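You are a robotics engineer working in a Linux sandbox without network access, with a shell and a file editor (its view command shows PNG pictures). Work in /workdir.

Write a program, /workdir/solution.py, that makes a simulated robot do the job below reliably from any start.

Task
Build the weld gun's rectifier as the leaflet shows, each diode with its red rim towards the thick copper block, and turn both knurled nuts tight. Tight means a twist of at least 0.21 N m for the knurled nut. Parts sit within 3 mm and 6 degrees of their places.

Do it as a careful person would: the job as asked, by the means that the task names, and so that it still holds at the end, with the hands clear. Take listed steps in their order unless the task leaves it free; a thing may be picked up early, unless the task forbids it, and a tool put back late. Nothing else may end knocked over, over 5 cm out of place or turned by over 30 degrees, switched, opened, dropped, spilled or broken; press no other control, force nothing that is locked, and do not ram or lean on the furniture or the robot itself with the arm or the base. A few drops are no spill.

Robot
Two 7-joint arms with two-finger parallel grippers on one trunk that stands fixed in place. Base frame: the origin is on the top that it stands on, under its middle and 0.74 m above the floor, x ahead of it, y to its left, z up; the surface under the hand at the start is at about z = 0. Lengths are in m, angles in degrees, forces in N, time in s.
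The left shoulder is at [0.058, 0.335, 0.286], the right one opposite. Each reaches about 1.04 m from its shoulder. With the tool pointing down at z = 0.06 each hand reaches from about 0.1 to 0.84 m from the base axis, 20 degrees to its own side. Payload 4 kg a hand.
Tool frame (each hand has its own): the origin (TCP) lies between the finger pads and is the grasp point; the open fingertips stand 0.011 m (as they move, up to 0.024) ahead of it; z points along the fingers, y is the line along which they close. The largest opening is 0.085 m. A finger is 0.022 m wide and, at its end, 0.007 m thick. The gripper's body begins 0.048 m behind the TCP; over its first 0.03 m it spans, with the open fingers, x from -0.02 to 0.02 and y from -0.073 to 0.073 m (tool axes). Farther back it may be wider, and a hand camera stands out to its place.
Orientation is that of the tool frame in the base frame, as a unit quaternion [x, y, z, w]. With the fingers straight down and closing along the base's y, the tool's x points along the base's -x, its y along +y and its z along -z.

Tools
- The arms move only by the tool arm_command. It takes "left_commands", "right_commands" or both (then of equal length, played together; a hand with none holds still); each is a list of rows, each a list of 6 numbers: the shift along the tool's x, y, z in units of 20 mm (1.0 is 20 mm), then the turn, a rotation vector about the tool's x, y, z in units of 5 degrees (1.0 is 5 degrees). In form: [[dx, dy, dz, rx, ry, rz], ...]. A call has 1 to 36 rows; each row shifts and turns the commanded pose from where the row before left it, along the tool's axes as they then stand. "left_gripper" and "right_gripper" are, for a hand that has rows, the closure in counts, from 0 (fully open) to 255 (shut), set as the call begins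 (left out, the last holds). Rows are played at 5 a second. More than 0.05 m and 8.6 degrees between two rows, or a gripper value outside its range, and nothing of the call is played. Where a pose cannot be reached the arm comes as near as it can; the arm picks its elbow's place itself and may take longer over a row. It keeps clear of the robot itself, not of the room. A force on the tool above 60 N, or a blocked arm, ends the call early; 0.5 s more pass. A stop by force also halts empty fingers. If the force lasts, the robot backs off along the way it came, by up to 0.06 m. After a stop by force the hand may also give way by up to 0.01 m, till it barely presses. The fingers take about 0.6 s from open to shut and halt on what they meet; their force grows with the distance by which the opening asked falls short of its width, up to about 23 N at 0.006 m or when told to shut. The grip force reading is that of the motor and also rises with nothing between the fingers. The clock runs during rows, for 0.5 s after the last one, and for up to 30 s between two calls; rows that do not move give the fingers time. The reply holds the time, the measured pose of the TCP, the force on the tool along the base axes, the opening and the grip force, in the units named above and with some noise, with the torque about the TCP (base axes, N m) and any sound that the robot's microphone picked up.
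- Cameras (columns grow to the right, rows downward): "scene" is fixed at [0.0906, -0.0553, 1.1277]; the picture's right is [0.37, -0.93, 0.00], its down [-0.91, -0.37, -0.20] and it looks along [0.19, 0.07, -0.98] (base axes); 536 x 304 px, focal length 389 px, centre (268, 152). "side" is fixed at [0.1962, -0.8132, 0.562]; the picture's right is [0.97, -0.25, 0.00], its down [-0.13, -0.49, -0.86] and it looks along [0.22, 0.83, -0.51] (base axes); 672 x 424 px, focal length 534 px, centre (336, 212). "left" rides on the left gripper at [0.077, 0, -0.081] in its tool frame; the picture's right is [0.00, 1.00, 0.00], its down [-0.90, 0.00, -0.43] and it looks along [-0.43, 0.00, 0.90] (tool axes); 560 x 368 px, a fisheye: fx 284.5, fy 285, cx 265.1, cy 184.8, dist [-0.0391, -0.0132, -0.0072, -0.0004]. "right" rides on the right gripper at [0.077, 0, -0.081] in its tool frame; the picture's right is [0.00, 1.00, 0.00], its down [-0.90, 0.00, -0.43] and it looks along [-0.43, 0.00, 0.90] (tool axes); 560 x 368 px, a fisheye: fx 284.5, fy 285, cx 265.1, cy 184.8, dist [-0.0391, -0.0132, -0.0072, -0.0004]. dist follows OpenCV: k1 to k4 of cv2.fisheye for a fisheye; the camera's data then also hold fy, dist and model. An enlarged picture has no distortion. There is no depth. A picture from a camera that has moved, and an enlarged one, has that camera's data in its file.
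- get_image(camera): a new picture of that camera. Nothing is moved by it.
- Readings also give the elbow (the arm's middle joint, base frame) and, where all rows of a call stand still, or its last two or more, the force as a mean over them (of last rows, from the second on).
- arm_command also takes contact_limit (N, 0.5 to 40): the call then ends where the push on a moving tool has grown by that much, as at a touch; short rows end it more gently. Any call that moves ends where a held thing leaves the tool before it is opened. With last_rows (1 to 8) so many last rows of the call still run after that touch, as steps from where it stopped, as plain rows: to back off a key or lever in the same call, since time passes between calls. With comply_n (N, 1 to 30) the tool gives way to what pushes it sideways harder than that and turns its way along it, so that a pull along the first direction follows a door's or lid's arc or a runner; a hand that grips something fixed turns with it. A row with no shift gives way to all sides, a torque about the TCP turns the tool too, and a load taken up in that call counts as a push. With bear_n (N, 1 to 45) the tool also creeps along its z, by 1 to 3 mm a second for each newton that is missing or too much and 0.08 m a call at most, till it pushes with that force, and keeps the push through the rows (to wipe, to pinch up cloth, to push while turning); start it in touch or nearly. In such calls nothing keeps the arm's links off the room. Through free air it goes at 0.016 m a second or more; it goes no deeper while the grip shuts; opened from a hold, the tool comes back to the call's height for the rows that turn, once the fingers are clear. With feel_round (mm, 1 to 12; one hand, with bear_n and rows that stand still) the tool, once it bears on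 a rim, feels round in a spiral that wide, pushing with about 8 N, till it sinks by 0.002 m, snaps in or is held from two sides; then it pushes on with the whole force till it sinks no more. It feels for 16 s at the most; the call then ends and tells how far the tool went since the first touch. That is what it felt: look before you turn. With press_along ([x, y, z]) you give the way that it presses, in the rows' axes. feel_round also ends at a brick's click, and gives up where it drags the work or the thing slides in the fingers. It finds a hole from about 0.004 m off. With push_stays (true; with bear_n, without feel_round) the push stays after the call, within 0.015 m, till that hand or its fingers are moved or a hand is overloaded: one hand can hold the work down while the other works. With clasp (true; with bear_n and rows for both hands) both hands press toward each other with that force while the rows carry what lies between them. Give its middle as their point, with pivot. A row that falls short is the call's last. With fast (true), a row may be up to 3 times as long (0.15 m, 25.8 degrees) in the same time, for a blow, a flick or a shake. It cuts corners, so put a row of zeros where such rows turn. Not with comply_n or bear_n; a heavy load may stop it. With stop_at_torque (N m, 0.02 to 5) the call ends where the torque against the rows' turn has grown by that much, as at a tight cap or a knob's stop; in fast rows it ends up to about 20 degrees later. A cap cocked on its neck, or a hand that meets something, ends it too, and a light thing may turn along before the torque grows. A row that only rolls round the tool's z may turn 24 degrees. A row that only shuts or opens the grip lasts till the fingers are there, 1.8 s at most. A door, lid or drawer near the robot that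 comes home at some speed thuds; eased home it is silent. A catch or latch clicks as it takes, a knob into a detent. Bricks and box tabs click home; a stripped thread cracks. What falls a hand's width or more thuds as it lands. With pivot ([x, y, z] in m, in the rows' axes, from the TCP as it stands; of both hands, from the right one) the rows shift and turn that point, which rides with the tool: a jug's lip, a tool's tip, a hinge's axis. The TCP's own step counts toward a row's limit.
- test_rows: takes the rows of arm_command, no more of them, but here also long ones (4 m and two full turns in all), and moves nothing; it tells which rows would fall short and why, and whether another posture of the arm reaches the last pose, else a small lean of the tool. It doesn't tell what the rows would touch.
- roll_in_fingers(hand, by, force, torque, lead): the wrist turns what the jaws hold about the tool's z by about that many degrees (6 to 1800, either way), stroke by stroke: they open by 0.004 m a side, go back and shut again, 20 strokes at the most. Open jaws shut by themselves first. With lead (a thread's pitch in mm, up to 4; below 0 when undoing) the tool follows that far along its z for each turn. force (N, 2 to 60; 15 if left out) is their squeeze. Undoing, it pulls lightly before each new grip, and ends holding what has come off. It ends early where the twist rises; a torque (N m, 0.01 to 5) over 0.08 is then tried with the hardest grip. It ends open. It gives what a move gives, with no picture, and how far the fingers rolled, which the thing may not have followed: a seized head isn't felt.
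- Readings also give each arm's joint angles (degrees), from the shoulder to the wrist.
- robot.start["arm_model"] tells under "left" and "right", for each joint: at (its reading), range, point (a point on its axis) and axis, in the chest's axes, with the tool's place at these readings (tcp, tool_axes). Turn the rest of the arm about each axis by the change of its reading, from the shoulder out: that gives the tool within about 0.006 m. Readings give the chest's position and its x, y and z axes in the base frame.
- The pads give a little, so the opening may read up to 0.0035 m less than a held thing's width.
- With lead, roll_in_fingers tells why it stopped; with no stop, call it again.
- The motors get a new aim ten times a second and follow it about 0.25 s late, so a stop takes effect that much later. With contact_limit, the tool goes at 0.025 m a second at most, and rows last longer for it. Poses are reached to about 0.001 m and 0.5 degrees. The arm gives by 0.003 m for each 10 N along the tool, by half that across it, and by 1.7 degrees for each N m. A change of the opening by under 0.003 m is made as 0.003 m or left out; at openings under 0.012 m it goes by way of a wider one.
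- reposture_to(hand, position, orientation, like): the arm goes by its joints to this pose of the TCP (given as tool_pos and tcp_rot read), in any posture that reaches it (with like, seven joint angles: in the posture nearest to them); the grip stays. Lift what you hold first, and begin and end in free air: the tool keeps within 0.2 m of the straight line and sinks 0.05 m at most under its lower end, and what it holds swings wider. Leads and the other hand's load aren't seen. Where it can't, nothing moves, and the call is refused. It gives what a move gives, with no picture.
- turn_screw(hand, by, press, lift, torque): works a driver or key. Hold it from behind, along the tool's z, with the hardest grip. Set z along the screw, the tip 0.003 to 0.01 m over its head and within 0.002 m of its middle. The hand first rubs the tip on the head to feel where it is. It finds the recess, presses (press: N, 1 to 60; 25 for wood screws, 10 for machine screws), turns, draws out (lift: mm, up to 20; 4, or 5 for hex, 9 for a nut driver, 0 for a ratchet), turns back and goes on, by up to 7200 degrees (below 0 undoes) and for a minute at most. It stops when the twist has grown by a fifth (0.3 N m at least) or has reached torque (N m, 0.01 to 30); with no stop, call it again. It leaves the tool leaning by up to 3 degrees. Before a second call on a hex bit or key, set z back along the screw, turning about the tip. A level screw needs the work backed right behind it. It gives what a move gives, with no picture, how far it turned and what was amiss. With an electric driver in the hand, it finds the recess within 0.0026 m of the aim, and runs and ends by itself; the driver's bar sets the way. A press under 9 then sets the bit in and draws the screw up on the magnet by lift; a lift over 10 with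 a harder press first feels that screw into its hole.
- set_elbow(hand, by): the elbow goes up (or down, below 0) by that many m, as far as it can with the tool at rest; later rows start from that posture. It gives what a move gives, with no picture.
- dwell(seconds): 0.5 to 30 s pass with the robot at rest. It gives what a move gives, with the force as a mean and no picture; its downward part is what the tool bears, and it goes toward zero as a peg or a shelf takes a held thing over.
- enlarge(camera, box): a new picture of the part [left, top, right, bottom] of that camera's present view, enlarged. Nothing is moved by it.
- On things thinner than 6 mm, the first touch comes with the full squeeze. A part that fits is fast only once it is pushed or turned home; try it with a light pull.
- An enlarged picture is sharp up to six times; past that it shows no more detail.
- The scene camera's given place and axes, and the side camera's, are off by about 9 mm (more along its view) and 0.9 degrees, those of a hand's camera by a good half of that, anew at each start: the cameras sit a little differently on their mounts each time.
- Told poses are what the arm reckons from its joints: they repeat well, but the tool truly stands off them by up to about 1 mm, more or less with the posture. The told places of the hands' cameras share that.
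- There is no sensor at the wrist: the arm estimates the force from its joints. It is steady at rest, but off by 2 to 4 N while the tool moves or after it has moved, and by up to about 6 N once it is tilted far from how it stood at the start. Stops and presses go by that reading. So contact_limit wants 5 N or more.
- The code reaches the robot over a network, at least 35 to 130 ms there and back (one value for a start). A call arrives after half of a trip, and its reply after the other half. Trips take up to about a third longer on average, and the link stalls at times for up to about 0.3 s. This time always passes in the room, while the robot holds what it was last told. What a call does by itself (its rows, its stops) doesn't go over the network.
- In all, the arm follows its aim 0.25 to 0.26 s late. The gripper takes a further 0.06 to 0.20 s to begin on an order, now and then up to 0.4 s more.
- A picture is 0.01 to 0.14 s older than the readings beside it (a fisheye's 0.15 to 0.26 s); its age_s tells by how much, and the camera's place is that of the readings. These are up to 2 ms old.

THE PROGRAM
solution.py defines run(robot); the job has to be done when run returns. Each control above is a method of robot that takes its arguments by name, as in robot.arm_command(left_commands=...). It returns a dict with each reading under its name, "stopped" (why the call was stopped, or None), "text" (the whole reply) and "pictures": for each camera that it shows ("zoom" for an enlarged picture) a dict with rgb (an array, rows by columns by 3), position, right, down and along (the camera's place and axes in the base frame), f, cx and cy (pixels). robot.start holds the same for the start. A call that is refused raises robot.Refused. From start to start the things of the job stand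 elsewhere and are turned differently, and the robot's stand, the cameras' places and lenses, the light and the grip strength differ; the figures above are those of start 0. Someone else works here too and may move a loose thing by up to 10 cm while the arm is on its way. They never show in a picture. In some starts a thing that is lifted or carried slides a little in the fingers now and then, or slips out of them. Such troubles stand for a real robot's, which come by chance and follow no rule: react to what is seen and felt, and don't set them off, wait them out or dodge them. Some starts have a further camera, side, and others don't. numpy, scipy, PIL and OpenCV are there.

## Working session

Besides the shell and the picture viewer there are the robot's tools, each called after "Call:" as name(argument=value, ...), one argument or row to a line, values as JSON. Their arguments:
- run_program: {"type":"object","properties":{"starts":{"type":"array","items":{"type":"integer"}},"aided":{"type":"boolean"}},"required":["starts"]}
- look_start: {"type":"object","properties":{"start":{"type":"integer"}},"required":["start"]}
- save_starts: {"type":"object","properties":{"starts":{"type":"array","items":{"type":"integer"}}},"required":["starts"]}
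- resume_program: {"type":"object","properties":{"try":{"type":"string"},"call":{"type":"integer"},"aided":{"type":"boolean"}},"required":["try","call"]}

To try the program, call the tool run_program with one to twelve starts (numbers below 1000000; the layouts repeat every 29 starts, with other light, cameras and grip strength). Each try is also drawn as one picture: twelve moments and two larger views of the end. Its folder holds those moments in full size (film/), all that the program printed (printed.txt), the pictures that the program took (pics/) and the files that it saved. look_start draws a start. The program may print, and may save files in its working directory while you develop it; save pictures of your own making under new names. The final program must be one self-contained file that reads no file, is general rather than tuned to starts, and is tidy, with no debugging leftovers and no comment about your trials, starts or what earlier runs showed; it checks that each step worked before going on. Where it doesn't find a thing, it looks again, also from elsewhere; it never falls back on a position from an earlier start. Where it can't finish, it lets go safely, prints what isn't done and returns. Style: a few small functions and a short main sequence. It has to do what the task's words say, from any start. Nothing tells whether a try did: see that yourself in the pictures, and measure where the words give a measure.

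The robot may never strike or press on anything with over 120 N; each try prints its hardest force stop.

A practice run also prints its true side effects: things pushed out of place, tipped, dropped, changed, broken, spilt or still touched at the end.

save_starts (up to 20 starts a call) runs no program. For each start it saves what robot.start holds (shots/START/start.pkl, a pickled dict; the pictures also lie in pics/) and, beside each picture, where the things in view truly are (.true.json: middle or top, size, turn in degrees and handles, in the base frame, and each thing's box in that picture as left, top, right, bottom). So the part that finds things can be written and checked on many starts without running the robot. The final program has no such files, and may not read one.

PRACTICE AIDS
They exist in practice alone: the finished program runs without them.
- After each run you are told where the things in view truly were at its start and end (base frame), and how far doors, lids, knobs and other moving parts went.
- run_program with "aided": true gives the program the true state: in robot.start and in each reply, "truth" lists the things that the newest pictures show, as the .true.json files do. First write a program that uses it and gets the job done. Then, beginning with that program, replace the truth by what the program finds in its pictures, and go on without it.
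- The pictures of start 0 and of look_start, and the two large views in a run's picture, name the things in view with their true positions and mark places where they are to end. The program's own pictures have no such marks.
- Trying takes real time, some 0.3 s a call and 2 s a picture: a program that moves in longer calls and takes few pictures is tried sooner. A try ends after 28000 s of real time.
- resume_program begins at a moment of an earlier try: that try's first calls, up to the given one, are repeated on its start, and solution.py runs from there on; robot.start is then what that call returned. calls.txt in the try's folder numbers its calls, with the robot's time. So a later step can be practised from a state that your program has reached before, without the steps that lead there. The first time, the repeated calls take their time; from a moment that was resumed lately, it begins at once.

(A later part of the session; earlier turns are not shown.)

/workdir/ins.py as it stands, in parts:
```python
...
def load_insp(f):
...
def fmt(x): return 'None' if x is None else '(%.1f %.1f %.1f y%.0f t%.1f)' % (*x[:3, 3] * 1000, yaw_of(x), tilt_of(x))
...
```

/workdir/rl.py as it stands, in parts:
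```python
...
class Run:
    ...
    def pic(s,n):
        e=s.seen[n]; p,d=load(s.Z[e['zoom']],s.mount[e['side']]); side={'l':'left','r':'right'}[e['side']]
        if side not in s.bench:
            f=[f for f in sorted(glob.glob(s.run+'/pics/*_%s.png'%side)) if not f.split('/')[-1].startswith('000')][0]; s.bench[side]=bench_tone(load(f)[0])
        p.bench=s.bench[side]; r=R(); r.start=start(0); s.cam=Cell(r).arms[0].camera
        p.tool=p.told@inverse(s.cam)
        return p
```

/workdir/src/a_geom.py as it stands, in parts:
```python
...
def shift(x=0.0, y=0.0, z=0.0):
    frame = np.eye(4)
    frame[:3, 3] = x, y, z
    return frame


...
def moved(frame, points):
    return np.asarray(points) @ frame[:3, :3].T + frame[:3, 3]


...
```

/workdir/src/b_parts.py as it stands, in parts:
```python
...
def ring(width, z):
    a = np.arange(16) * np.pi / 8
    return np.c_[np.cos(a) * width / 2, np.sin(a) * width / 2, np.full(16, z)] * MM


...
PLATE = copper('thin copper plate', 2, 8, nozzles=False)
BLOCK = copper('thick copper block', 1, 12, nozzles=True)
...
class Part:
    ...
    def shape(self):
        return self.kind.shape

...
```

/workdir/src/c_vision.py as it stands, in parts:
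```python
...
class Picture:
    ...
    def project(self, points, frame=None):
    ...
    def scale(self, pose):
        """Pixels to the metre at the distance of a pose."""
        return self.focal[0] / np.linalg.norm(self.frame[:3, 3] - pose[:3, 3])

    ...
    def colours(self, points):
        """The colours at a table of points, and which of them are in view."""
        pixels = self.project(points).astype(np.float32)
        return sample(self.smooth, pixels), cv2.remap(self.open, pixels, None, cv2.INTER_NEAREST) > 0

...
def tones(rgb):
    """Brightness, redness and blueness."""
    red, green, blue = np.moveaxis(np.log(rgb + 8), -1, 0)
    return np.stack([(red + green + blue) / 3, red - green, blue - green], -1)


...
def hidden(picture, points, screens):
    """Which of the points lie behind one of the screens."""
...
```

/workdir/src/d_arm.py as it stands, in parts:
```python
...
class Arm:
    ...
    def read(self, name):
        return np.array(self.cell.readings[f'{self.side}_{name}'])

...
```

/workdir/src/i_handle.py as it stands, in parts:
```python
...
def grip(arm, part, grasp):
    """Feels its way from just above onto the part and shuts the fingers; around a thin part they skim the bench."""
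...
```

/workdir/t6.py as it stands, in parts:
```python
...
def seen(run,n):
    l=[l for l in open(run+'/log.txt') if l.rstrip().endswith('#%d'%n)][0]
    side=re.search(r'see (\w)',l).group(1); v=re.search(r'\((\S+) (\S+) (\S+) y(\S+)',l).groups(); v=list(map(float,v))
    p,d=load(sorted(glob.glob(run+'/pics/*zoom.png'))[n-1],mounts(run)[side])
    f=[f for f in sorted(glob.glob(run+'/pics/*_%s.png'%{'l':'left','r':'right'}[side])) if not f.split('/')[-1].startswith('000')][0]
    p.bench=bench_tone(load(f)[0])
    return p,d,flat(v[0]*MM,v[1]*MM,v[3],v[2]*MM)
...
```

```bash
cd /workdir && ls runs | tail -30 && cat sub.py ins.py off.py lg.sh rl.py && cat tmp/y5.py
```

```text
011_start14
011_start7
011_start9
012_start0
013_start0
013_start18
013_start5
013_start7
014_start0
014_start18
014_start5
015_start5
016_start100
016_start101
016_start102
016_start103
016_start104
016_start105
016_start106
016_start107
016_start108
016_start109
017_start0
017_start102
017_start103
017_start106
017_start108
017_start109
017_start11
017_start3
def sub(p,a,b,n=1):
    p=p if '/' in p or p.endswith('.py') else __import__('glob').glob(f'/workdir/src/{p}_*.py')[0]
    s=open(p).read(); assert s.count(a)>=1,('NOT FOUND',p,a); assert n==0 or s.count(a)==n,('COUNT',s.count(a),a); open(p,'w').write(s.replace(a,b))
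def cut(p,a,b,new):
    p=p if '/' in p or p.endswith('.py') else __import__('glob').glob(f'/workdir/src/{p}_*.py')[0]
    s=open(p).read(); i=s.index(a); j=s.index(b,i+1) if b else len(s); open(p,'w').write(s[:i]+new+s[j:])
exec(open('/workdir/off.py').read())
import pickle,re,time,sys
from mont import mont
ALLK={k.name:k for k in (*KINDS,TURNED_DIODE)}
def load_insp(f):
    d=pickle.load(open(f,'rb')); un=lambda L:[(Shape(*s),fr) for s,fr in L]
    pics=[]
    for v in d['pics']:
        p=Picture.__new__(Picture); vars(p).update(v); p.smooth=p.smooth.astype(np.float32); p.screens=un(p.screens); pics.append(p)
    r=R(); r.start=start(0); c=Cell(r); c.fixed=un(d['fixed'])
    c.parts=[Part(ALLK[n],pose,None if i is None else STEPS[i]) for n,pose,i in d['parts']]
    c.stands=un(d.get('stands',[]))
    return c,pics,ALLK[d['kind']],d['point'],d['pose']
def fmt(x): return 'None' if x is None else '(%.1f %.1f %.1f y%.0f t%.1f)' % (*x[:3, 3] * 1000, yaw_of(x), tilt_of(x))
def overlay(pics,shape,pose,out,h=500,crop=None):
    ims=[]
    for p in pics:
        im=p.smooth.clip(0,255).astype(np.uint8).copy(); k=1
        if crop:
            c=p.project(moved(pose,shape.middle)); r=int(crop*p.scale(pose)); k=h/(2*r)
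            M=np.array([[k,0,-(c[0]-r)*k],[0,k,-(c[1]-r)*k]]); im=cv2.warpAffine(im,M,(h,h),flags=cv2.INTER_CUBIC); f=lambda u:u*k+M[:,2]
        else:
            k=h/im.shape[0]; im=cv2.resize(im,(int(im.shape[1]*k),h)); f=lambda u:(u+.5)*k-.5
        if pose is not None:
            for u in visible_edges(p,shape,pose,p.screens)[1]: cv2.circle(im,tuple(int(x+.5) for x in f(u)),1,(255,0,255),-1)
        ims.append(im)
    cv2.imwrite(out,np.hstack(ims)[...,::-1])
# offline cell built from the true layout
import glob
for f in sorted(glob.glob('/workdir/src/[a-z]_*.py')): exec(compile(open(f).read(),f,'exec'))
from lib0 import truth, start
np.set_printoptions(precision=3,suppress=True,linewidth=200)
def log(*a,**k): pass
NAME={'tie plate':BASE,'insulating sleeve':SLEEVE,'insulating board':BOARD,'thin copper plate':PLATE,'welding diode':DIODE,'thick copper block':BLOCK,'thrust puck':PUCK,'disc spring':SPRING,'steel yoke':YOKE,'knurled nut':NUT}
class R: pass
def all_truth(s):
    T=truth(s)
    if s+29<=48:
        for t in truth(s+29):
            if not any(t['name']==o['name'] and np.linalg.norm(np.subtract(t['centre'],o['centre']))<.01 for o in T): T.append(t)
    return T
def make_cell(s):
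    r=R(); r.start=start(s); cell=Cell(r); T=all_truth(s)
    t=[t for t in T if t['name']=='leaflet'][0]; pose=flat(*t['centre'][:2],t['yaw']+90)@shift(-.097)
    cell.fixed+=[(LEAFLET,pose@LEAFLET_UPRIGHT),(WALL,flat(*moved(pose,[.1,0,0])[:2],90*round(yaw_of(pose)/90)))]
    for t in T:
        k=NAME.get(t['name'])
        if k:
            h,st=STANDS.get(k,(0,None)); p=flat(*t['centre'][:2],t['yaw']+180*(k is BLOCK),h*MM)@shift(*-k.shape.middle[:2])
            cell.parts.append(Part(k,p))
            if st: cell.stands.append((st,raised(p,-h*MM)))
    return cell
def put(arm,tool,opening=.06):
    r=arm.cell.readings; s=arm.side; q=posture(s,tool)
    r[s+'_tool_pos']=tool[:3,3]; r[s+'_tcp_rot']=Rotation.from_matrix(tool[:3,:3]).as_quat(); r[s+'_gripper_width']=opening
    r[s+'_elbow']=linkage(s,q)[0]; r[s+'_joint angles']=[0]*6+[q[5]*(1 if s=='left' else -1)]
#!/bin/bash
# lg.sh RUN_start from to [all]
sed -n "$2,$3p" runs/$1/log.txt | { if [ -z "$4" ]; then grep -v '^[0-9]*  *go '; else cat; fi; } | sed -E 's/ d \[[^]]*\]//; s/thin copper //; s/thick copper //; s/insulating //; s/knurled //; s/  +/ /g' | cut -c1-150
exec(open('/workdir/ins.py').read())
import json
from PIL import Image
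def load(f,mount=np.eye(4)):
    d=json.load(open(f[:-4]+'.json')); d['rgb']=np.array(Image.open(f).convert('RGB')); return Picture(d,mount),d
class Run:
    def __init__(s,run):
        s.run=run='runs/'+run; s.L=open(run+'/log.txt').read().split('\n'); s.mount={}; s.seen={}; k=0; side=None
        s.Z=sorted(glob.glob(run+'/pics/*zoom.png'),key=lambda f:int(f.split('/')[-1].split('_')[0]))
        for i,l in enumerate(s.L):
            m=re.search(r'see (\w) ([a-z ]+) \((\S+) (\S+) (\S+) y(\S+) t(\S+)\).*score (\S+) #(\d+)',l)
            if m:
                side=m.group(1); v=list(map(float,m.groups()[2:8]))
                s.seen[int(m.group(9))]=dict(line=i,side=side,kind=ALLK[m.group(2)],pose=flat(v[0]*MM,v[1]*MM,v[3],v[2]*MM),tilt=v[4],score=v[5],zoom=k,t=int(l.split()[0])); k+=1
            elif 'INSPECT' in l:
                k+=len(pickle.load(open(run+'/insp%03d.pkl'%int(l.split('#')[-1]),'rb'))['pics'])
            if ' mount ' in l: s.mount[side]=twist(np.array(l.split('[')[1].split(']')[0].split(),float)*[MM,MM,MM,1,1,1])
        s.bench={}
    def pic(s,n):
        e=s.seen[n]; p,d=load(s.Z[e['zoom']],s.mount[e['side']]); side={'l':'left','r':'right'}[e['side']]
        if side not in s.bench:
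            f=[f for f in sorted(glob.glob(s.run+'/pics/*_%s.png'%side)) if not f.split('/')[-1].startswith('000')][0]; s.bench[side]=bench_tone(load(f)[0])
        p.bench=s.bench[side]; r=R(); r.start=start(0); s.cam=Cell(r).arms[0].camera
        p.tool=p.told@inverse(s.cam)
        return p
src=open('/workdir/tmp/y4.py').read(); exec(src[:src.index('for name,sh')])
def fit(pic,sh,prior):
    return max((refine([pic],sh,prior@shift(*d),(1,1,.7,0,0,.6),(1,.6,.4,.4))[::-1] for d in dots((-2,-1,0,1,2),(-1,0,1),[0])),key=first)
for top,rim,zr in [(109.5,6,112),(110,6,112),(109,6,112),(110,5.6,112),(109.5,5.6,112),(109.5,5.6,111.5),(110,5.6,112.5),(109.5,6,112.5)]:
    sh=tips(top,rim,zr)
    res=[fit(pic,sh,prior) for _,_,pic,prior,_ in data]; res2=[fit(pic,sh,prior@shift(.0007,-.0006)) for _,_,pic,prior,_ in data]
    rep=[apart(a[1],b[1])*1e3 for a,b in zip(res,res2)]
    print(top,rim,zr,'score',np.mean([r[0] for r in res]).round(2),np.min([r[0] for r in res]).round(2),'repeat',np.max(rep).round(1),np.mean(rep).round(2),'z',np.mean([r[1][2,3]*1e3 for r in res]).round(2))
    print('  ',' '.join('%s%.1f'%('' if d[4] else 'F',(inverse(d[3])@r[1])[0,3]*1e3) for d,r in zip(data,res)))
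```

```bash
cd /workdir && for d in runs/017*; do echo "== $d"; grep -E "TROUBLE|INSPECT" $d/log.txt | cut -c1-130 | head -14; done
```

```text
== runs/017_start0
350  INSPECT thin copper plate [312. 456.  10.] 0.164 (319.1 445.4 26.1 y-158.7 t55.7) #79
377  INSPECT thin copper plate [196. -96.  10.] 0.300 (232.3 70.3 14.7 y61.0 t3.1) #80
398  INSPECT thin copper plate [180. 240.  10.] 0.200 (231.3 73.3 14.6 y61.4 t2.5) #81
422  INSPECT thin copper plate [500. 240.  10.] 0.309 (534.7 211.8 42.3 y-76.7 t69.4) #82
452  INSPECT thin copper plate [340. 480.  10.] 0.215 (323.8 473.2 26.3 y19.5 t64.6) #83
473  INSPECT thin copper plate [532.  88.  10.] 0.530 (521.7 148.8 51.5 y-78.0 t84.8) #84
486 TROUBLE the thin copper plate is not where it was 
514  INSPECT thin copper plate [516. 176.  10.] 0.364 (530.6 221.4 64.8 y143.4 t65.7) #86
535  INSPECT thin copper plate [508. 272.  10.] 0.310 (534.5 211.7 41.4 y-79.0 t67.7) #87
551  INSPECT thin copper plate [444. -20.  10.] 0.308 (276.8 -151.2 65.2 y-146.9 t74.4) #88
573  INSPECT thin copper plate [312. 460.  10.] 0.331 (317.3 444.8 29.4 y-160.5 t59.2) #89
592  INSPECT thin copper plate [504. 240.  10.] 0.410 (546.8 172.7 58.0 y94.8 t64.1) #90
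607  INSPECT thin copper plate [180. 232.  10.] 0.208 (231.9 72.7 17.2 y61.4 t0.9) #91
634  INSPECT thin copper plate [192. -92.  10.] 0.284 (232.1 70.4 14.5 y60.9 t3.2) #92
== runs/017_start102
256 TROUBLE the sleeve is not in the fingers 
275  INSPECT sleeve [358.87 -62.82  50.  ] 0.837 (378.9 -76.3 87.7 y-120.1 t0.1) #83
416  INSPECT thin copper plate [358.87 -62.82  50.  ] 0.278 (337.2 -67.2 13.3 y166.5 t4.7) #106
444  INSPECT thin copper plate [280. 368.  10.] 0.191 (280.0 369.5 24.2 y29.1 t62.3) #107
464  INSPECT thin copper plate [192. -24.  10.] 0.292 (336.7 -65.7 16.6 y167.4 t0.8) #108
497  INSPECT thin copper plate [  80. -104.   10.] 0.096 (37.3 -149.7 49.0 y-31.3 t62.8) #109
532  INSPECT thin copper plate [ 892. -464.   10.] 0.066 (751.0 -469.6 10.3 y-92.4 t11.8) #110
547  INSPECT thin copper plate [760.  84.  10.] 0.131 (743.9 155.5 39.0 y4.4 t41.1) #111
563  INSPECT thin copper plate [ 768. -152.   10.] 0 None #112
563  INSPECT thin copper plate [ 756. -296.   10.] 0 None #113
566  INSPECT thin copper plate [784.  -8.  10.] 0 None #114
595  INSPECT thin copper plate [248. 352.  10.] 0.198 (263.7 385.1 28.8 y30.2 t70.8) #115
617  INSPECT thin copper plate [  36. -124.   10.] 0.146 (20.9 -150.9 43.8 y31.7 t70.6) #116
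660  INSPECT thin copper plate [384. -80.  10.] 0.202 (337.1 -65.9 15.4 y167.1 t0.6) #117
== runs/017_start103
298 TROUBLE the sleeve does not go down to its place 
591 TROUBLE the right hand did not get there: stopped in row 4 (right hand): the held thing left the tool; the commanded pose is n
628  INSPECT insulating board [392. 224.  10.] 0.865 (393.4 247.4 8.7 y89.6 t19.3) #152
663 TROUBLE the insulating board is not where it was 
697  INSPECT insulating board [308. 232.  10.] 0.919 (296.4 252.1 -0.1 y-93.6 t0.2) #156
753 TROUBLE the right hand did not get there: stopped in row 19 (right hand): the held thing left the tool; the commanded pose is 
782  INSPECT insulating board [ 57.08 149.48  50.  ] 0.353 (57.1 148.2 15.0 y24.0 t2.9) #161
806  INSPECT insulating board [108.  88.  10.] 0.963 (127.3 97.5 1.2 y9.6 t0.4) #162
922 TROUBLE the thin copper plate does not sit in its place 
949  INSPECT thin copper plate [ 55.79 148.89  50.  ] 0.216 (70.0 131.9 56.5 y21.5 t86.7) #184
971  INSPECT thin copper plate [ 40. 144.  10.] 0.752 (56.5 149.5 18.3 y23.7 t0.1) #185
1045 TROUBLE the thick copper block is not where it was 
1066  INSPECT thick copper block [ 320. -232.   10.] 0.233 (314.5 -241.5 49.3 y26.5 t58.9) #199
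1096  INSPECT thick copper block [344.  72.  10.] 0.110 (344.2 101.2 49.9 y163.1 t71.0) #200
== runs/017_start106
342 TROUBLE the thin copper plate is not where it was 
362  INSPECT thin copper plate [416. 384.  10.] 0.199 (402.4 403.9 29.8 y23.0 t78.4) #89
382  INSPECT thin copper plate [240. 312.  10.] 0.076 (327.3 202.5 49.5 y156.6 t56.4) #90
405  INSPECT thin copper plate [ 568. -248.   10.] 0.133 (550.2 -150.1 63.9 y60.5 t77.6) #91
430  INSPECT thin copper plate [112. -20.  10.] 0.103 (317.2 -13.9 16.6 y165.4 t0.3) #92
465  INSPECT thin copper plate [500. 240.  10.] 0.167 (417.8 404.6 56.4 y-39.6 t41.4) #93
482  INSPECT thin copper plate [508. 168.  10.] 0.323 (322.5 162.3 52.3 y39.8 t52.6) #94
501  INSPECT thin copper plate [512.  72.  10.] 0.364 (523.9 102.8 51.9 y85.9 t88.6) #95
531  INSPECT thin copper plate [632. 476.  10.] 0.021 (491.0 470.7 9.9 y-90.6 t11.1) #96
552  INSPECT thin copper plate [-92. 208.  10.] 0.000 (317.1 -13.9 16.5 y164.9 t0.0) #97
597  INSPECT thin copper plate [376. 352.  10.] 0.731 (410.6 386.8 0.5 y-157.3 t0.5) #98
611 TROUBLE the thin copper plate is not where it was 
631  INSPECT thin copper plate [416. 384.  10.] 0.205 (411.7 382.0 25.5 y22.6 t60.7) #101
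652  INSPECT thin copper plate [240. 312.  10.] 0.104 (311.7 178.9 52.2 y-54.7 t84.8) #102
== runs/017_start108
206 TROUBLE the right hand did not get there: stopped in row 6 (right hand): the held thing left the tool; the commanded pose is n
235  INSPECT sleeve [168. 192.  10.] 0.706 (117.0 48.9 12.5 y100.4 t0.3) #60
248 TROUBLE the sleeve is not where it was 
262  INSPECT sleeve [117.03  48.91  50.  ] 0.320 (135.9 186.3 6.6 y-104.4 t24.2) #63
288  INSPECT sleeve [188. 192.  10.] 0.773 (202.8 194.4 8.1 y97.7 t89.9) #64
347 TROUBLE the sleeve is not where it was 
369  INSPECT sleeve [320.  12.  10.] 0.272 (371.3 72.8 64.6 y164.5 t39.1) #70
388  INSPECT sleeve [412.  44.  10.] 0.843 (419.2 75.7 7.2 y165.4 t90.0) #71
411 TROUBLE the sleeve is not where it was 
442  INSPECT sleeve [420. 136.  10.] 0.817 (430.9 173.9 7.1 y165.3 t89.4) #75
580 TROUBLE the insulating board did not come up 
619  INSPECT insulating board [436. 224.  10.] 0.753 (427.1 249.7 18.9 y-89.7 t0.2) #99
721  INSPECT thin copper plate [332. 232.  10.] 0.766 (325.4 231.4 0.1 y-71.3 t0.3) #111
738 TROUBLE the thin copper plate is not where it was 
== runs/017_start109
289 TROUBLE the thin copper plate is not where it was 
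310  INSPECT thin copper plate [156.  48.  10.] 0.301 (167.6 32.5 29.4 y-142.7 t66.7) #77
328  INSPECT thin copper plate [284. -28.  10.] 0.102 (169.2 33.8 42.9 y144.3 t33.7) #78
349  INSPECT thin copper plate [ 432. -260.   10.] 0.270 (537.2 -224.1 16.1 y119.7 t0.4) #79
376  INSPECT thin copper plate [132.   8.  10.] 0.177 (161.1 34.3 48.4 y48.1 t69.7) #80
394  INSPECT thin copper plate [ 528. -188.   10.] 0.291 (537.9 -222.8 13.0 y119.7 t0.6) #81
406  INSPECT thin copper plate [828. 336.  10.] 0.201 (712.3 317.7 84.2 y-84.0 t49.9) #82
459  INSPECT thin copper plate [ 452. -504.   10.] 0.005 (443.8 -676.9 49.6 y107.6 t84.0) #83
485  INSPECT thin copper plate [ 708. -516.   10.] 0.000 (537.8 -222.8 16.5 y119.4 t0.0) #84
502  INSPECT thin copper plate [ 676. -184.   10.] 0.439 (541.2 -224.0 17.4 y119.5 t2.3) #85
525  INSPECT thin copper plate [  20. -440.   10.] 0.087 (34.4 -332.1 59.1 y84.8 t83.1) #86
560  INSPECT thin copper plate [ 756. -232.   10.] 0.652 (539.5 -223.9 16.5 y119.6 t0.3) #87
699 TROUBLE the diode does not go down to its place 
788 TROUBLE the diode does not sit in its place 
== runs/017_start11
346 TROUBLE the thin copper plate is not where it was 
365  INSPECT thin copper plate [ 248. -128.   10.] 0.398 (245.4 -126.5 11.6 y64.2 t7.0) #90
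387  INSPECT thin copper plate [204.  52.  10.] 0.255 (351.6 55.6 14.2 y168.0 t4.0) #91
409  INSPECT thin copper plate [ 124. -160.   10.] 0.206 (227.8 -136.2 55.3 y-173.0 t77.3) #92
433  INSPECT thin copper plate [504. 276.  10.] 0.330 (541.4 242.8 66.8 y117.6 t72.9) #93
453  INSPECT thin copper plate [584. 392.  10.] 0.312 (555.4 280.0 102.8 y93.1 t70.7) #94
473  INSPECT thin copper plate [168. 136.  10.] 0.355 (351.1 56.5 13.7 y168.3 t1.2) #95
508  INSPECT thin copper plate [508. -24.  10.] 0.491 (352.2 56.3 16.2 y168.7 t0.5) #96
661 TROUBLE the diode does not go down to its place 
812 TROUBLE the diode does not go down to its place 
857 TROUBLE the tie plate is not where it was 
1024 TROUBLE the diode does not go down to its place 
1178 TROUBLE the diode does not go down to its place 
1337 TROUBLE the diode does not go down to its place 
== runs/017_start3
348  INSPECT thin copper plate [216. 380.  10.] 0.454 (218.6 387.9 15.0 y-34.9 t10.0) #81
374 TROUBLE the thin copper plate is not where it was 
408  INSPECT thin copper plate [216. 384.  10.] 0.465 (218.5 387.8 14.8 y-34.9 t9.6) #83
422 TROUBLE the thin copper plate is not where it was 
442  INSPECT thin copper plate [220. 384.  10.] 0.440 (218.5 388.2 15.4 y-34.9 t12.3) #86
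463  INSPECT thin copper plate [352.  72.  10.] 0.316 (501.8 93.9 102.5 y-42.8 t88.3) #87
483  INSPECT thin copper plate [ 512. -272.   10.] 0.222 (535.2 -215.7 72.4 y-112.2 t80.3) #88
503  INSPECT thin copper plate [120. 200.  10.] 0.182 (240.2 345.0 147.3 y66.2 t80.5) #89
531  INSPECT thin copper plate [ 544. -296.   10.] 0.317 (541.4 -226.0 98.7 y-89.1 t65.1) #90
551  INSPECT thin copper plate [ 212. -144.   10.] 0.120 (136.7 -49.2 58.8 y-18.8 t69.7) #91
584  INSPECT thin copper plate [ 568. -348.   10.] 0.199 (513.2 -237.5 55.3 y-131.9 t71.0) #92
611  INSPECT thin copper plate [ 616. -428.   10.] 0.003 (605.5 -437.4 28.8 y-40.0 t26.3) #93
652  INSPECT thin copper plate [204. 344.  10.] 0.407 (218.8 388.0 13.1 y-34.7 t5.8) #94
657  INSPECT thin copper plate [944. 264.  10.] 0 None #95
```

```bash
cd /workdir && cat tmp/y4.py; grep -h "see . thi" runs/017_start3/log.txt | head -30; ls runs/017_start3 | head -20; du -sh runs
```

```text
exec(open('/workdir/rl.py').read())
data=[]
for run in sorted(glob.glob('runs/017*')):
    r=Run(run[5:]); 
    for n,e in r.seen.items():
        p=r.seen.get(n-1)
        if e['kind'] is BASE and p and p['kind'] in (BOARD,PLATE,BLOCK) and .089<p['pose'][2,3]<.097 and not (run.endswith('106') and 173<n<200):
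            pic=r.pic(n); pic.screens=[(p['kind'].shape,p['pose']),(hand_shape(p['kind'].width),pic.tool)]
            nxt=[x for m,x in r.seen.items() if m>n and x['kind'] is p['kind']][:3]
            data.append((run[14:],n,pic,levelled(e['pose'],0),nxt[0]['pose'][2,3]<.084))
def tips(top,rim,zr):
    return solid([disc(8,90,top,x) for x in (-42,42)],[(rim,zr,x) for x in (-42,42)] if rim else [])
def fit(pic,sh,prior):
    return max((refine([pic],sh,prior@shift(*d),(1,1,.7,0,0,.6),(1,.6,.4,.4))[::-1] for d in dots((-2,-1,0,1,2),(-1,0,1),[0])),key=first)
for name,sh in dict(old=solid([disc(*size, x) for x in (-42,42) for size in ((8, 90, 110), (6, 110, 111))]),a=tips(110,0,0),b=tips(110,5.5,111),c=tips(109.5,5.5,111),d=tips(110.5,0,0),e=tips(110,6,111.5)).items():
    t=time.time(); res=[fit(pic,sh,prior) for _,_,pic,prior,_ in data]; res2=[fit(pic,sh,prior@shift(.0007,-.0006)) for _,_,pic,prior,_ in data]
    print(name,'score',np.mean([r[0] for r in res]).round(2),np.min([r[0] for r in res]).round(2),'repeat',np.max([apart(a[1],b[1]) for a,b in zip(res,res2)]).round(5)*1e3,round((time.time()-t)/len(data)/2,2))
    print('  ',' '.join('%s%.1f'%('' if d[4] else 'F',(inverse(d[3])@r[1])[0,3]*1e3) for d,r in zip(data,res)))
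    print('   z',' '.join('%.1f'%(r[1][2,3]*1e3) for r in res))
34   see r thick copper block (121.7 -31.6 -2.6 y-18.1 t0.5) d [-3.2 -0.2 -2.6 | 0.1 0.5 -0.1] score 0.67 #2
34   see r thin copper plate (494.6 406.1 -6.3 y-127.3 t0.6) d [-3.7 -0.5 -6.3 | 0.3 0.5 -1.3] score 0.00 #3
115   see l thick copper block (481.6 404.0 -0.0 y-129.6 t0.0) d [1.4 -10.8 -0.0 | 0.0 -0.0 -3.6] score 0.00 #27
115   see l thick copper block (229.1 395.6 0.0 y134.4 t0.0) d [-3.2 -11.2 0.0 | 0.0 -0.0 -9.6] score 0.00 #28
115   see l thin copper plate (492.3 398.2 -0.1 y-127.3 t0.0) d [1.1 2.2 -0.1 | 0.0 -0.0 -1.3] score 0.00 #29
115   see l thin copper plate (218.6 389.0 -0.0 y144.9 t0.0) d [0.0 0.5 -0.0 | -0.0 0.0 0.9] score 0.00 #30
122   see l thick copper block (477.3 391.9 -0.0 y-30.9 t0.0) d [-6.0 -5.9 -0.0 | -0.0 -0.0 5.1] score 0.00 #40
122   see l thin copper plate (518.2 400.2 -0.0 y56.0 t0.0) d [-9.9 1.4 -0.0 | 0.0 0.0 -7.0] score 0.00 #41
130   see r thick copper block (121.8 -34.9 -0.0 y-18.1 t0.0) d [-4.2 -1.2 -0.0 | 0.0 -0.0 -0.1] score 0.59 #42
130   see r thin copper plate (492.0 396.7 -0.1 y-127.0 t0.0) d [1.6 4.1 -0.1 | -0.0 -0.0 -1.0] score 0.00 #43
141   see r thin copper plate (218.8 386.4 -0.1 y145.2 t0.0) d [-0.9 -2.2 -0.1 | 0.0 -0.0 1.2] score 0.00 #45
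151   see r thin copper plate (491.6 397.2 -0.1 y-127.0 t0.0) d [1.2 2.0 -0.1 | 0.0 -0.0 -1.0] score 0.00 #46
162   see l thin copper plate (218.4 388.5 -0.1 y145.1 t0.0) d [1.7 0.8 -0.1 | 0.0 0.0 1.1] score 0.00 #47
162   see l thin copper plate (492.3 397.1 -0.2 y-127.3 t0.0) d [-0.1 0.3 -0.2 | 0.0 -0.0 -1.3] score 0.00 #48
172   see l thin copper plate (218.6 388.5 -0.1 y145.0 t0.0) d [-0.9 2.2 -0.1 | 0.0 0.0 1.0] score 0.00 #49
172   see l thin copper plate (492.0 397.5 -0.1 y-127.1 t0.0) d [0.5 0.7 -0.1 | 0.0 -0.0 -1.1] score 0.77 #50
374   see r thin copper plate (221.5 385.6 14.3 y-34.6 t7.6) d [3.7 0.6 1.9 | -2.5 1.3 -0.5] score 0.37 #82
422   see l thin copper plate (217.8 387.9 13.2 y-34.8 t9.8) d [-0.6 0.8 2.7 | 0.2 -0.5 -0.0] score 0.28 #85
758   see l thin copper plate (491.7 398.0 -0.1 y-127.2 t0.0) d [-0.2 -0.5 -0.1 | -0.0 -0.0 -0.1] score 0.89 #103
760   see l thin copper plate (492.0 398.3 -0.0 y-127.3 t0.0) d [-0.4 -0.0 -0.0 | 0.0 -0.0 -0.0] score 0.72 #104
770   see l thin copper plate (491.8 396.8 30.4 y-127.3 t0.3) d [0.7 0.0 0.3 | 0.0 -0.3 -0.0] score 0.87 #105
780   see l thin copper plate (321.4 97.9 124.4 y38.8 t0.2) d [-0.8 -0.7 -0.1 | 0.1 0.0 0.0] score 0.91 #106
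785   see l thin copper plate (321.5 99.1 91.9 y38.3 t0.1) d [-0.1 0.1 0.0 | 0.0 0.0 -0.0] score 0.91 #108
788   see l thin copper plate (322.0 98.5 82.4 y38.8 t0.3) d [-0.2 -0.2 -0.1 | 0.0 -0.1 0.1] score 0.92 #110
795   see l thin copper plate (321.6 99.9 17.7 y38.4 t0.1) d [-0.1 0.0 0.3 | -0.1 0.2 -0.1] score 0.88 #111
799   see l thin copper plate (322.1 100.1 16.4 y38.4 t0.4) d [0.5 -0.2 -0.1 | 0.4 -0.1 0.0] score 0.77 #112
834   see r thin copper plate (321.8 98.9 16.4 y38.6 t0.0) d [-0.5 -0.1 -0.1 | -0.0 0.0 -0.5] score 0.70 #118
875   see l thick copper block (121.6 -33.8 0.1 y-18.5 t0.0) d [-0.5 1.0 0.1 | 0.0 0.0 -0.4] score 0.72 #124
877   see l thick copper block (121.6 -33.5 -0.2 y-18.4 t0.0) d [-0.2 0.2 -0.2 | 0.0 0.0 0.0] score 0.58 #125
887   see l thick copper block (121.5 -34.3 30.1 y-18.5 t0.2) d [0.2 -0.7 -0.1 | -0.0 0.2 -0.1] score 0.81 #126
calls.txt
film
film.png
insp081.pkl
insp083.pkl
insp086.pkl
insp087.pkl
insp088.pkl
insp089.pkl
insp090.pkl
insp091.pkl
insp092.pkl
insp093.pkl
insp094.pkl
insp095.pkl
insp096.pkl
insp097.pkl
insp098.pkl
insp099.pkl
insp100.pkl
7.9G	runs
```

```bash
cd /workdir && df -h . | tail -1; cat > tmp/z1.py <<'E'
exec(open('/workdir/rl.py').read())
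ims=[]
for run,ns in (('017_start3',(50,103,124,42)),('016_start101',()),):
    r=Run(run)
    for n in ns:
        p=r.pic(n); im=p.smooth.clip(0,255).astype(np.uint8); ims.append(cv2.resize(im,(int(im.shape[1]*420/im.shape[0]),420)))
c,pics,k,pt,pose=load_insp('runs/017_start106/insp098.pkl')
for p in pics:
    u=p.project(moved(pose,k.shape.middle)); rr=int(.075*p.scale(pose)); M=np.array([[210/rr,0,-(u[0]-rr)*210/rr],[0,210/rr,-(u[1]-rr)*210/rr]])
    ims.append(cv2.warpAffine(p.smooth.clip(0,255).astype(np.uint8),M,(420,420)))
a=np.hstack(ims[:4]); b=np.hstack(ims[4:]); W=max(a.shape[1],b.shape[1])
pad=lambda x:np.pad(x,((0,0),(0,W-x.shape[1]),(0,0)))
cv2.imwrite('tmp/o.png',np.vstack([pad(a),pad(b)])[...,::-1])
E
python3 tmp/z1.py
```

```text
/dev/vda        252G  9.5G   72G  12% /
```

View /workdir/tmp/o.png

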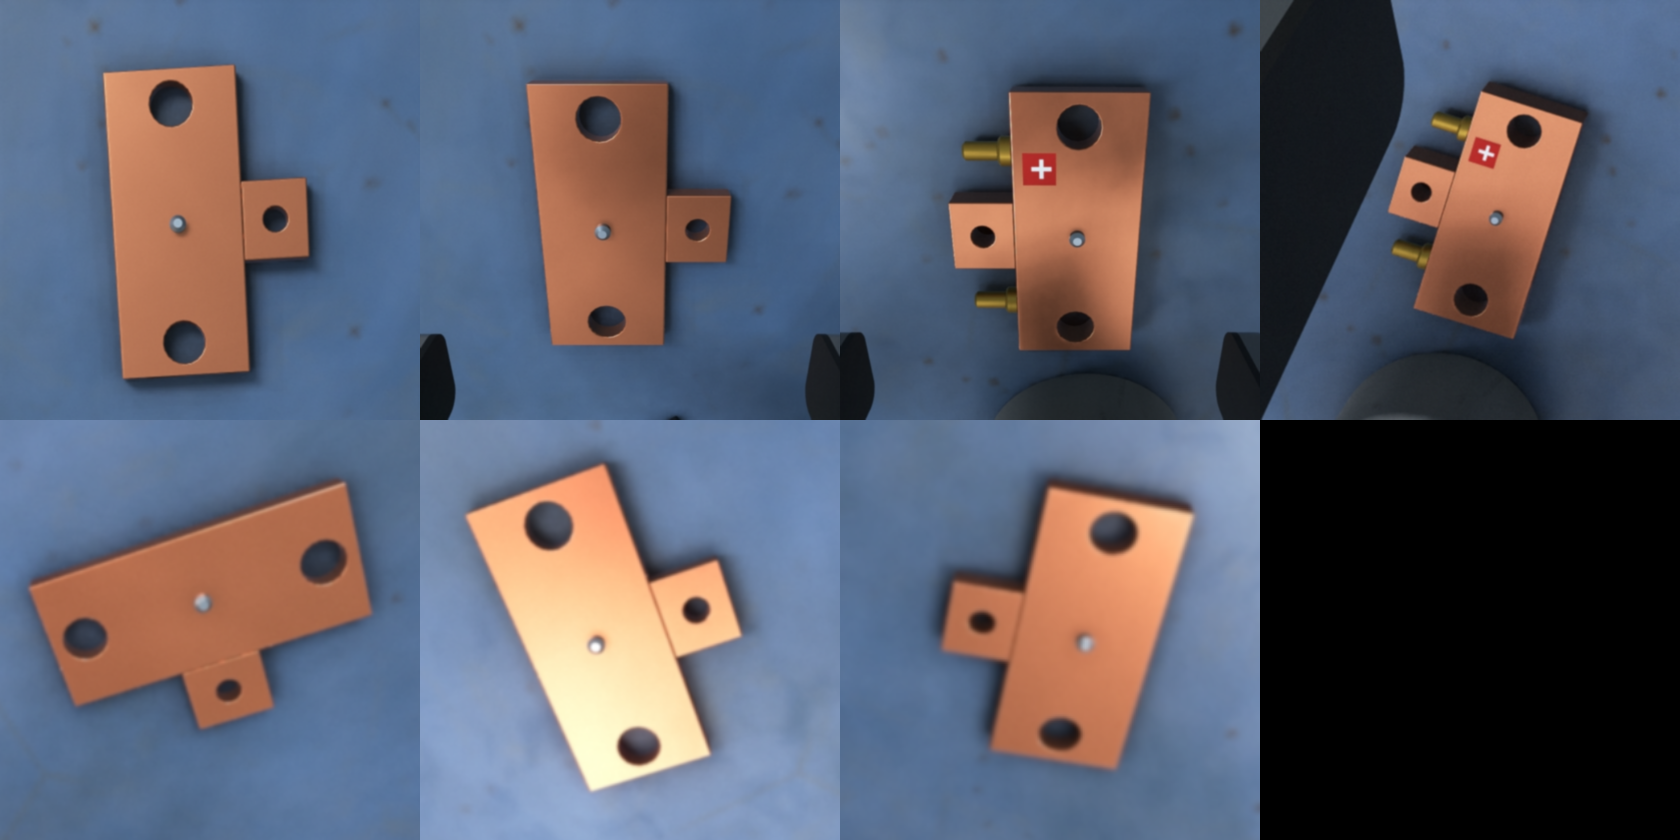

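```bash
cd /workdir && cat > tmp/z2.py <<'E'
exec(open('/workdir/rl.py').read())
def spread(p,pts):
    rgb,ok=p.colours(pts[None]); ok=ok[0]&~hidden(p,pts,p.screens)
    if ok.sum()<20: return None
    t=tones(rgb[0][ok]); d=np.abs(t-t.mean(0)); return np.median(np.linalg.norm(d*[.5,1,1],axis=1)), np.linalg.norm(t.std(0)*[.5,1,1])
top=[];plain=[]
for run in sorted(glob.glob('runs/017*')):
    r=Run(run[5:]); k=0
    for n,e in r.seen.items():
        if e['kind'] in (PLATE,BLOCK) and e['score']>.5 and e['tilt']<2 and abs(e['pose'][2,3])<.003 and k<14:
            k+=1; p=r.pic(n); th=e['kind'].grip[2]*2
            a=spread(p,moved(e['pose'],np.vstack([ring(4.5,th+3),ring(14,th)])))
            b=spread(p,moved(e['pose']@shift(.018,-.008),np.vstack([ring(4.5,th),ring(14,th)])))
            if a and b: top.append(a); plain.append(b)
    for f in sorted(glob.glob(run+'/insp*.pkl'))[:12]:
        c,pics,kind,pt,pose=load_insp(f)
        l=[x for x in r.L if x.endswith('#%d'%int(f[-7:-4]))][0]
        sc=float(l.split(']')[1].split()[0])
        if kind in (PLATE,BLOCK) and sc>.6:
            th=kind.grip[2]*2; up=pose[2,2]>0
            res=[spread(p,moved(pose,np.vstack([ring(4.5,th+3),ring(14,th)]) if up else np.vstack([ring(4.5,0),ring(14,0)]))) for p in pics]
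            print(f[5:],fmt(pose),sc,[np.round(x,3) for x in res if x])
top,plain=np.array(top),np.array(plain)
print(len(top)); 
for j in (0,1): print(np.percentile(top[:,j],[0,2,10,50,90]),np.percentile(plain[:,j],[10,50,90,98,100]))
E
python3 tmp/z2.py
```

```text
017_start103/insp185.pkl (56.5 149.5 18.3 y24 t0.1) 0.752 [array([0.225, 0.237]), array([0.142, 0.17 ]), array([0.168, 0.186])]
017_start106/insp098.pkl (410.6 386.8 0.5 y-157 t0.5) 0.731 [array([0.254, 0.269]), array([0.134, 0.155]), array([0.23 , 0.237])]
017_start108/insp111.pkl (325.4 231.4 0.1 y-71 t0.3) 0.766 [array([0.263, 0.267]), array([0.144, 0.163]), array([0.265, 0.27 ])]
017_start109/insp087.pkl (539.5 -223.9 16.5 y120 t0.3) 0.652 []
52
[0.003 0.008 0.132 0.287 0.312] [0.005 0.007 0.015 0.02  0.026]
[0.004 0.014 0.229 0.294 0.322] [0.006 0.01  0.023 0.038 0.041]
```

```bash
cd /workdir && cat > tmp/z3.py <<'E'
src=open('/workdir/tmp/z2.py').read(); exec(src[:src.index('top=[]')])
ims=[]
for run in sorted(glob.glob('runs/017*')):
    r=Run(run[5:]); k=0
    for n,e in r.seen.items():
        if e['kind'] in (PLATE,BLOCK) and e['score']>.5 and e['tilt']<2 and abs(e['pose'][2,3])<.003 and k<14:
            k+=1; p=r.pic(n); th=e['kind'].grip[2]*2
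            a=spread(p,moved(e['pose'],np.vstack([ring(4.5,th+3),ring(14,th)])))
            if a and a[1]<.2:
                print(run,n,np.round(a,3),r.L[e['line']][:120]); im=cv2.imread(run+'/see%03d.jpg'%n); ims.append(cv2.resize(im,(300,300)))
cv2.imwrite('tmp/o.png',np.hstack(ims[:6]))
E
python3 tmp/z3.py
```

```text
runs/017_start0 3 [0.086 0.188] 33   see r thick copper block (290.9 -143.0 -2.5 y-77.9 t1.8) d [0.7 -2.1 -2.5 | 0.8 1.6 3.1] score 0.77 #3
runs/017_start0 5 [0.054 0.103] 33   see r thin copper plate (320.7 456.7 2.8 y19.4 t0.3) d [0.3 -4.0 2.8 | -0.3 -0.0 1.4] score 0.54 #5
runs/017_start102 14 [0.007 0.012] 49   see r thick copper block (332.6 -427.4 -1.2 y-95.0 t1.7) d [-18.9 8.6 -1.2 | 0.4 1.7 0.2] score 0.70 #14
runs/017_start103 10 [0.003 0.004] 34   see r thin copper plate (401.1 362.1 2.5 y111.5 t1.3) d [0.5 1.1 2.5 | -0.4 1.2 3.5] score 0.55 #10
runs/017_start109 3 [0.094 0.198] 34   see r thick copper block (656.9 -3.9 2.2 y-175.4 t0.5) d [-0.0 0.3 2.2 | 0.5 0.3 -4.4] score 0.77 #3
```

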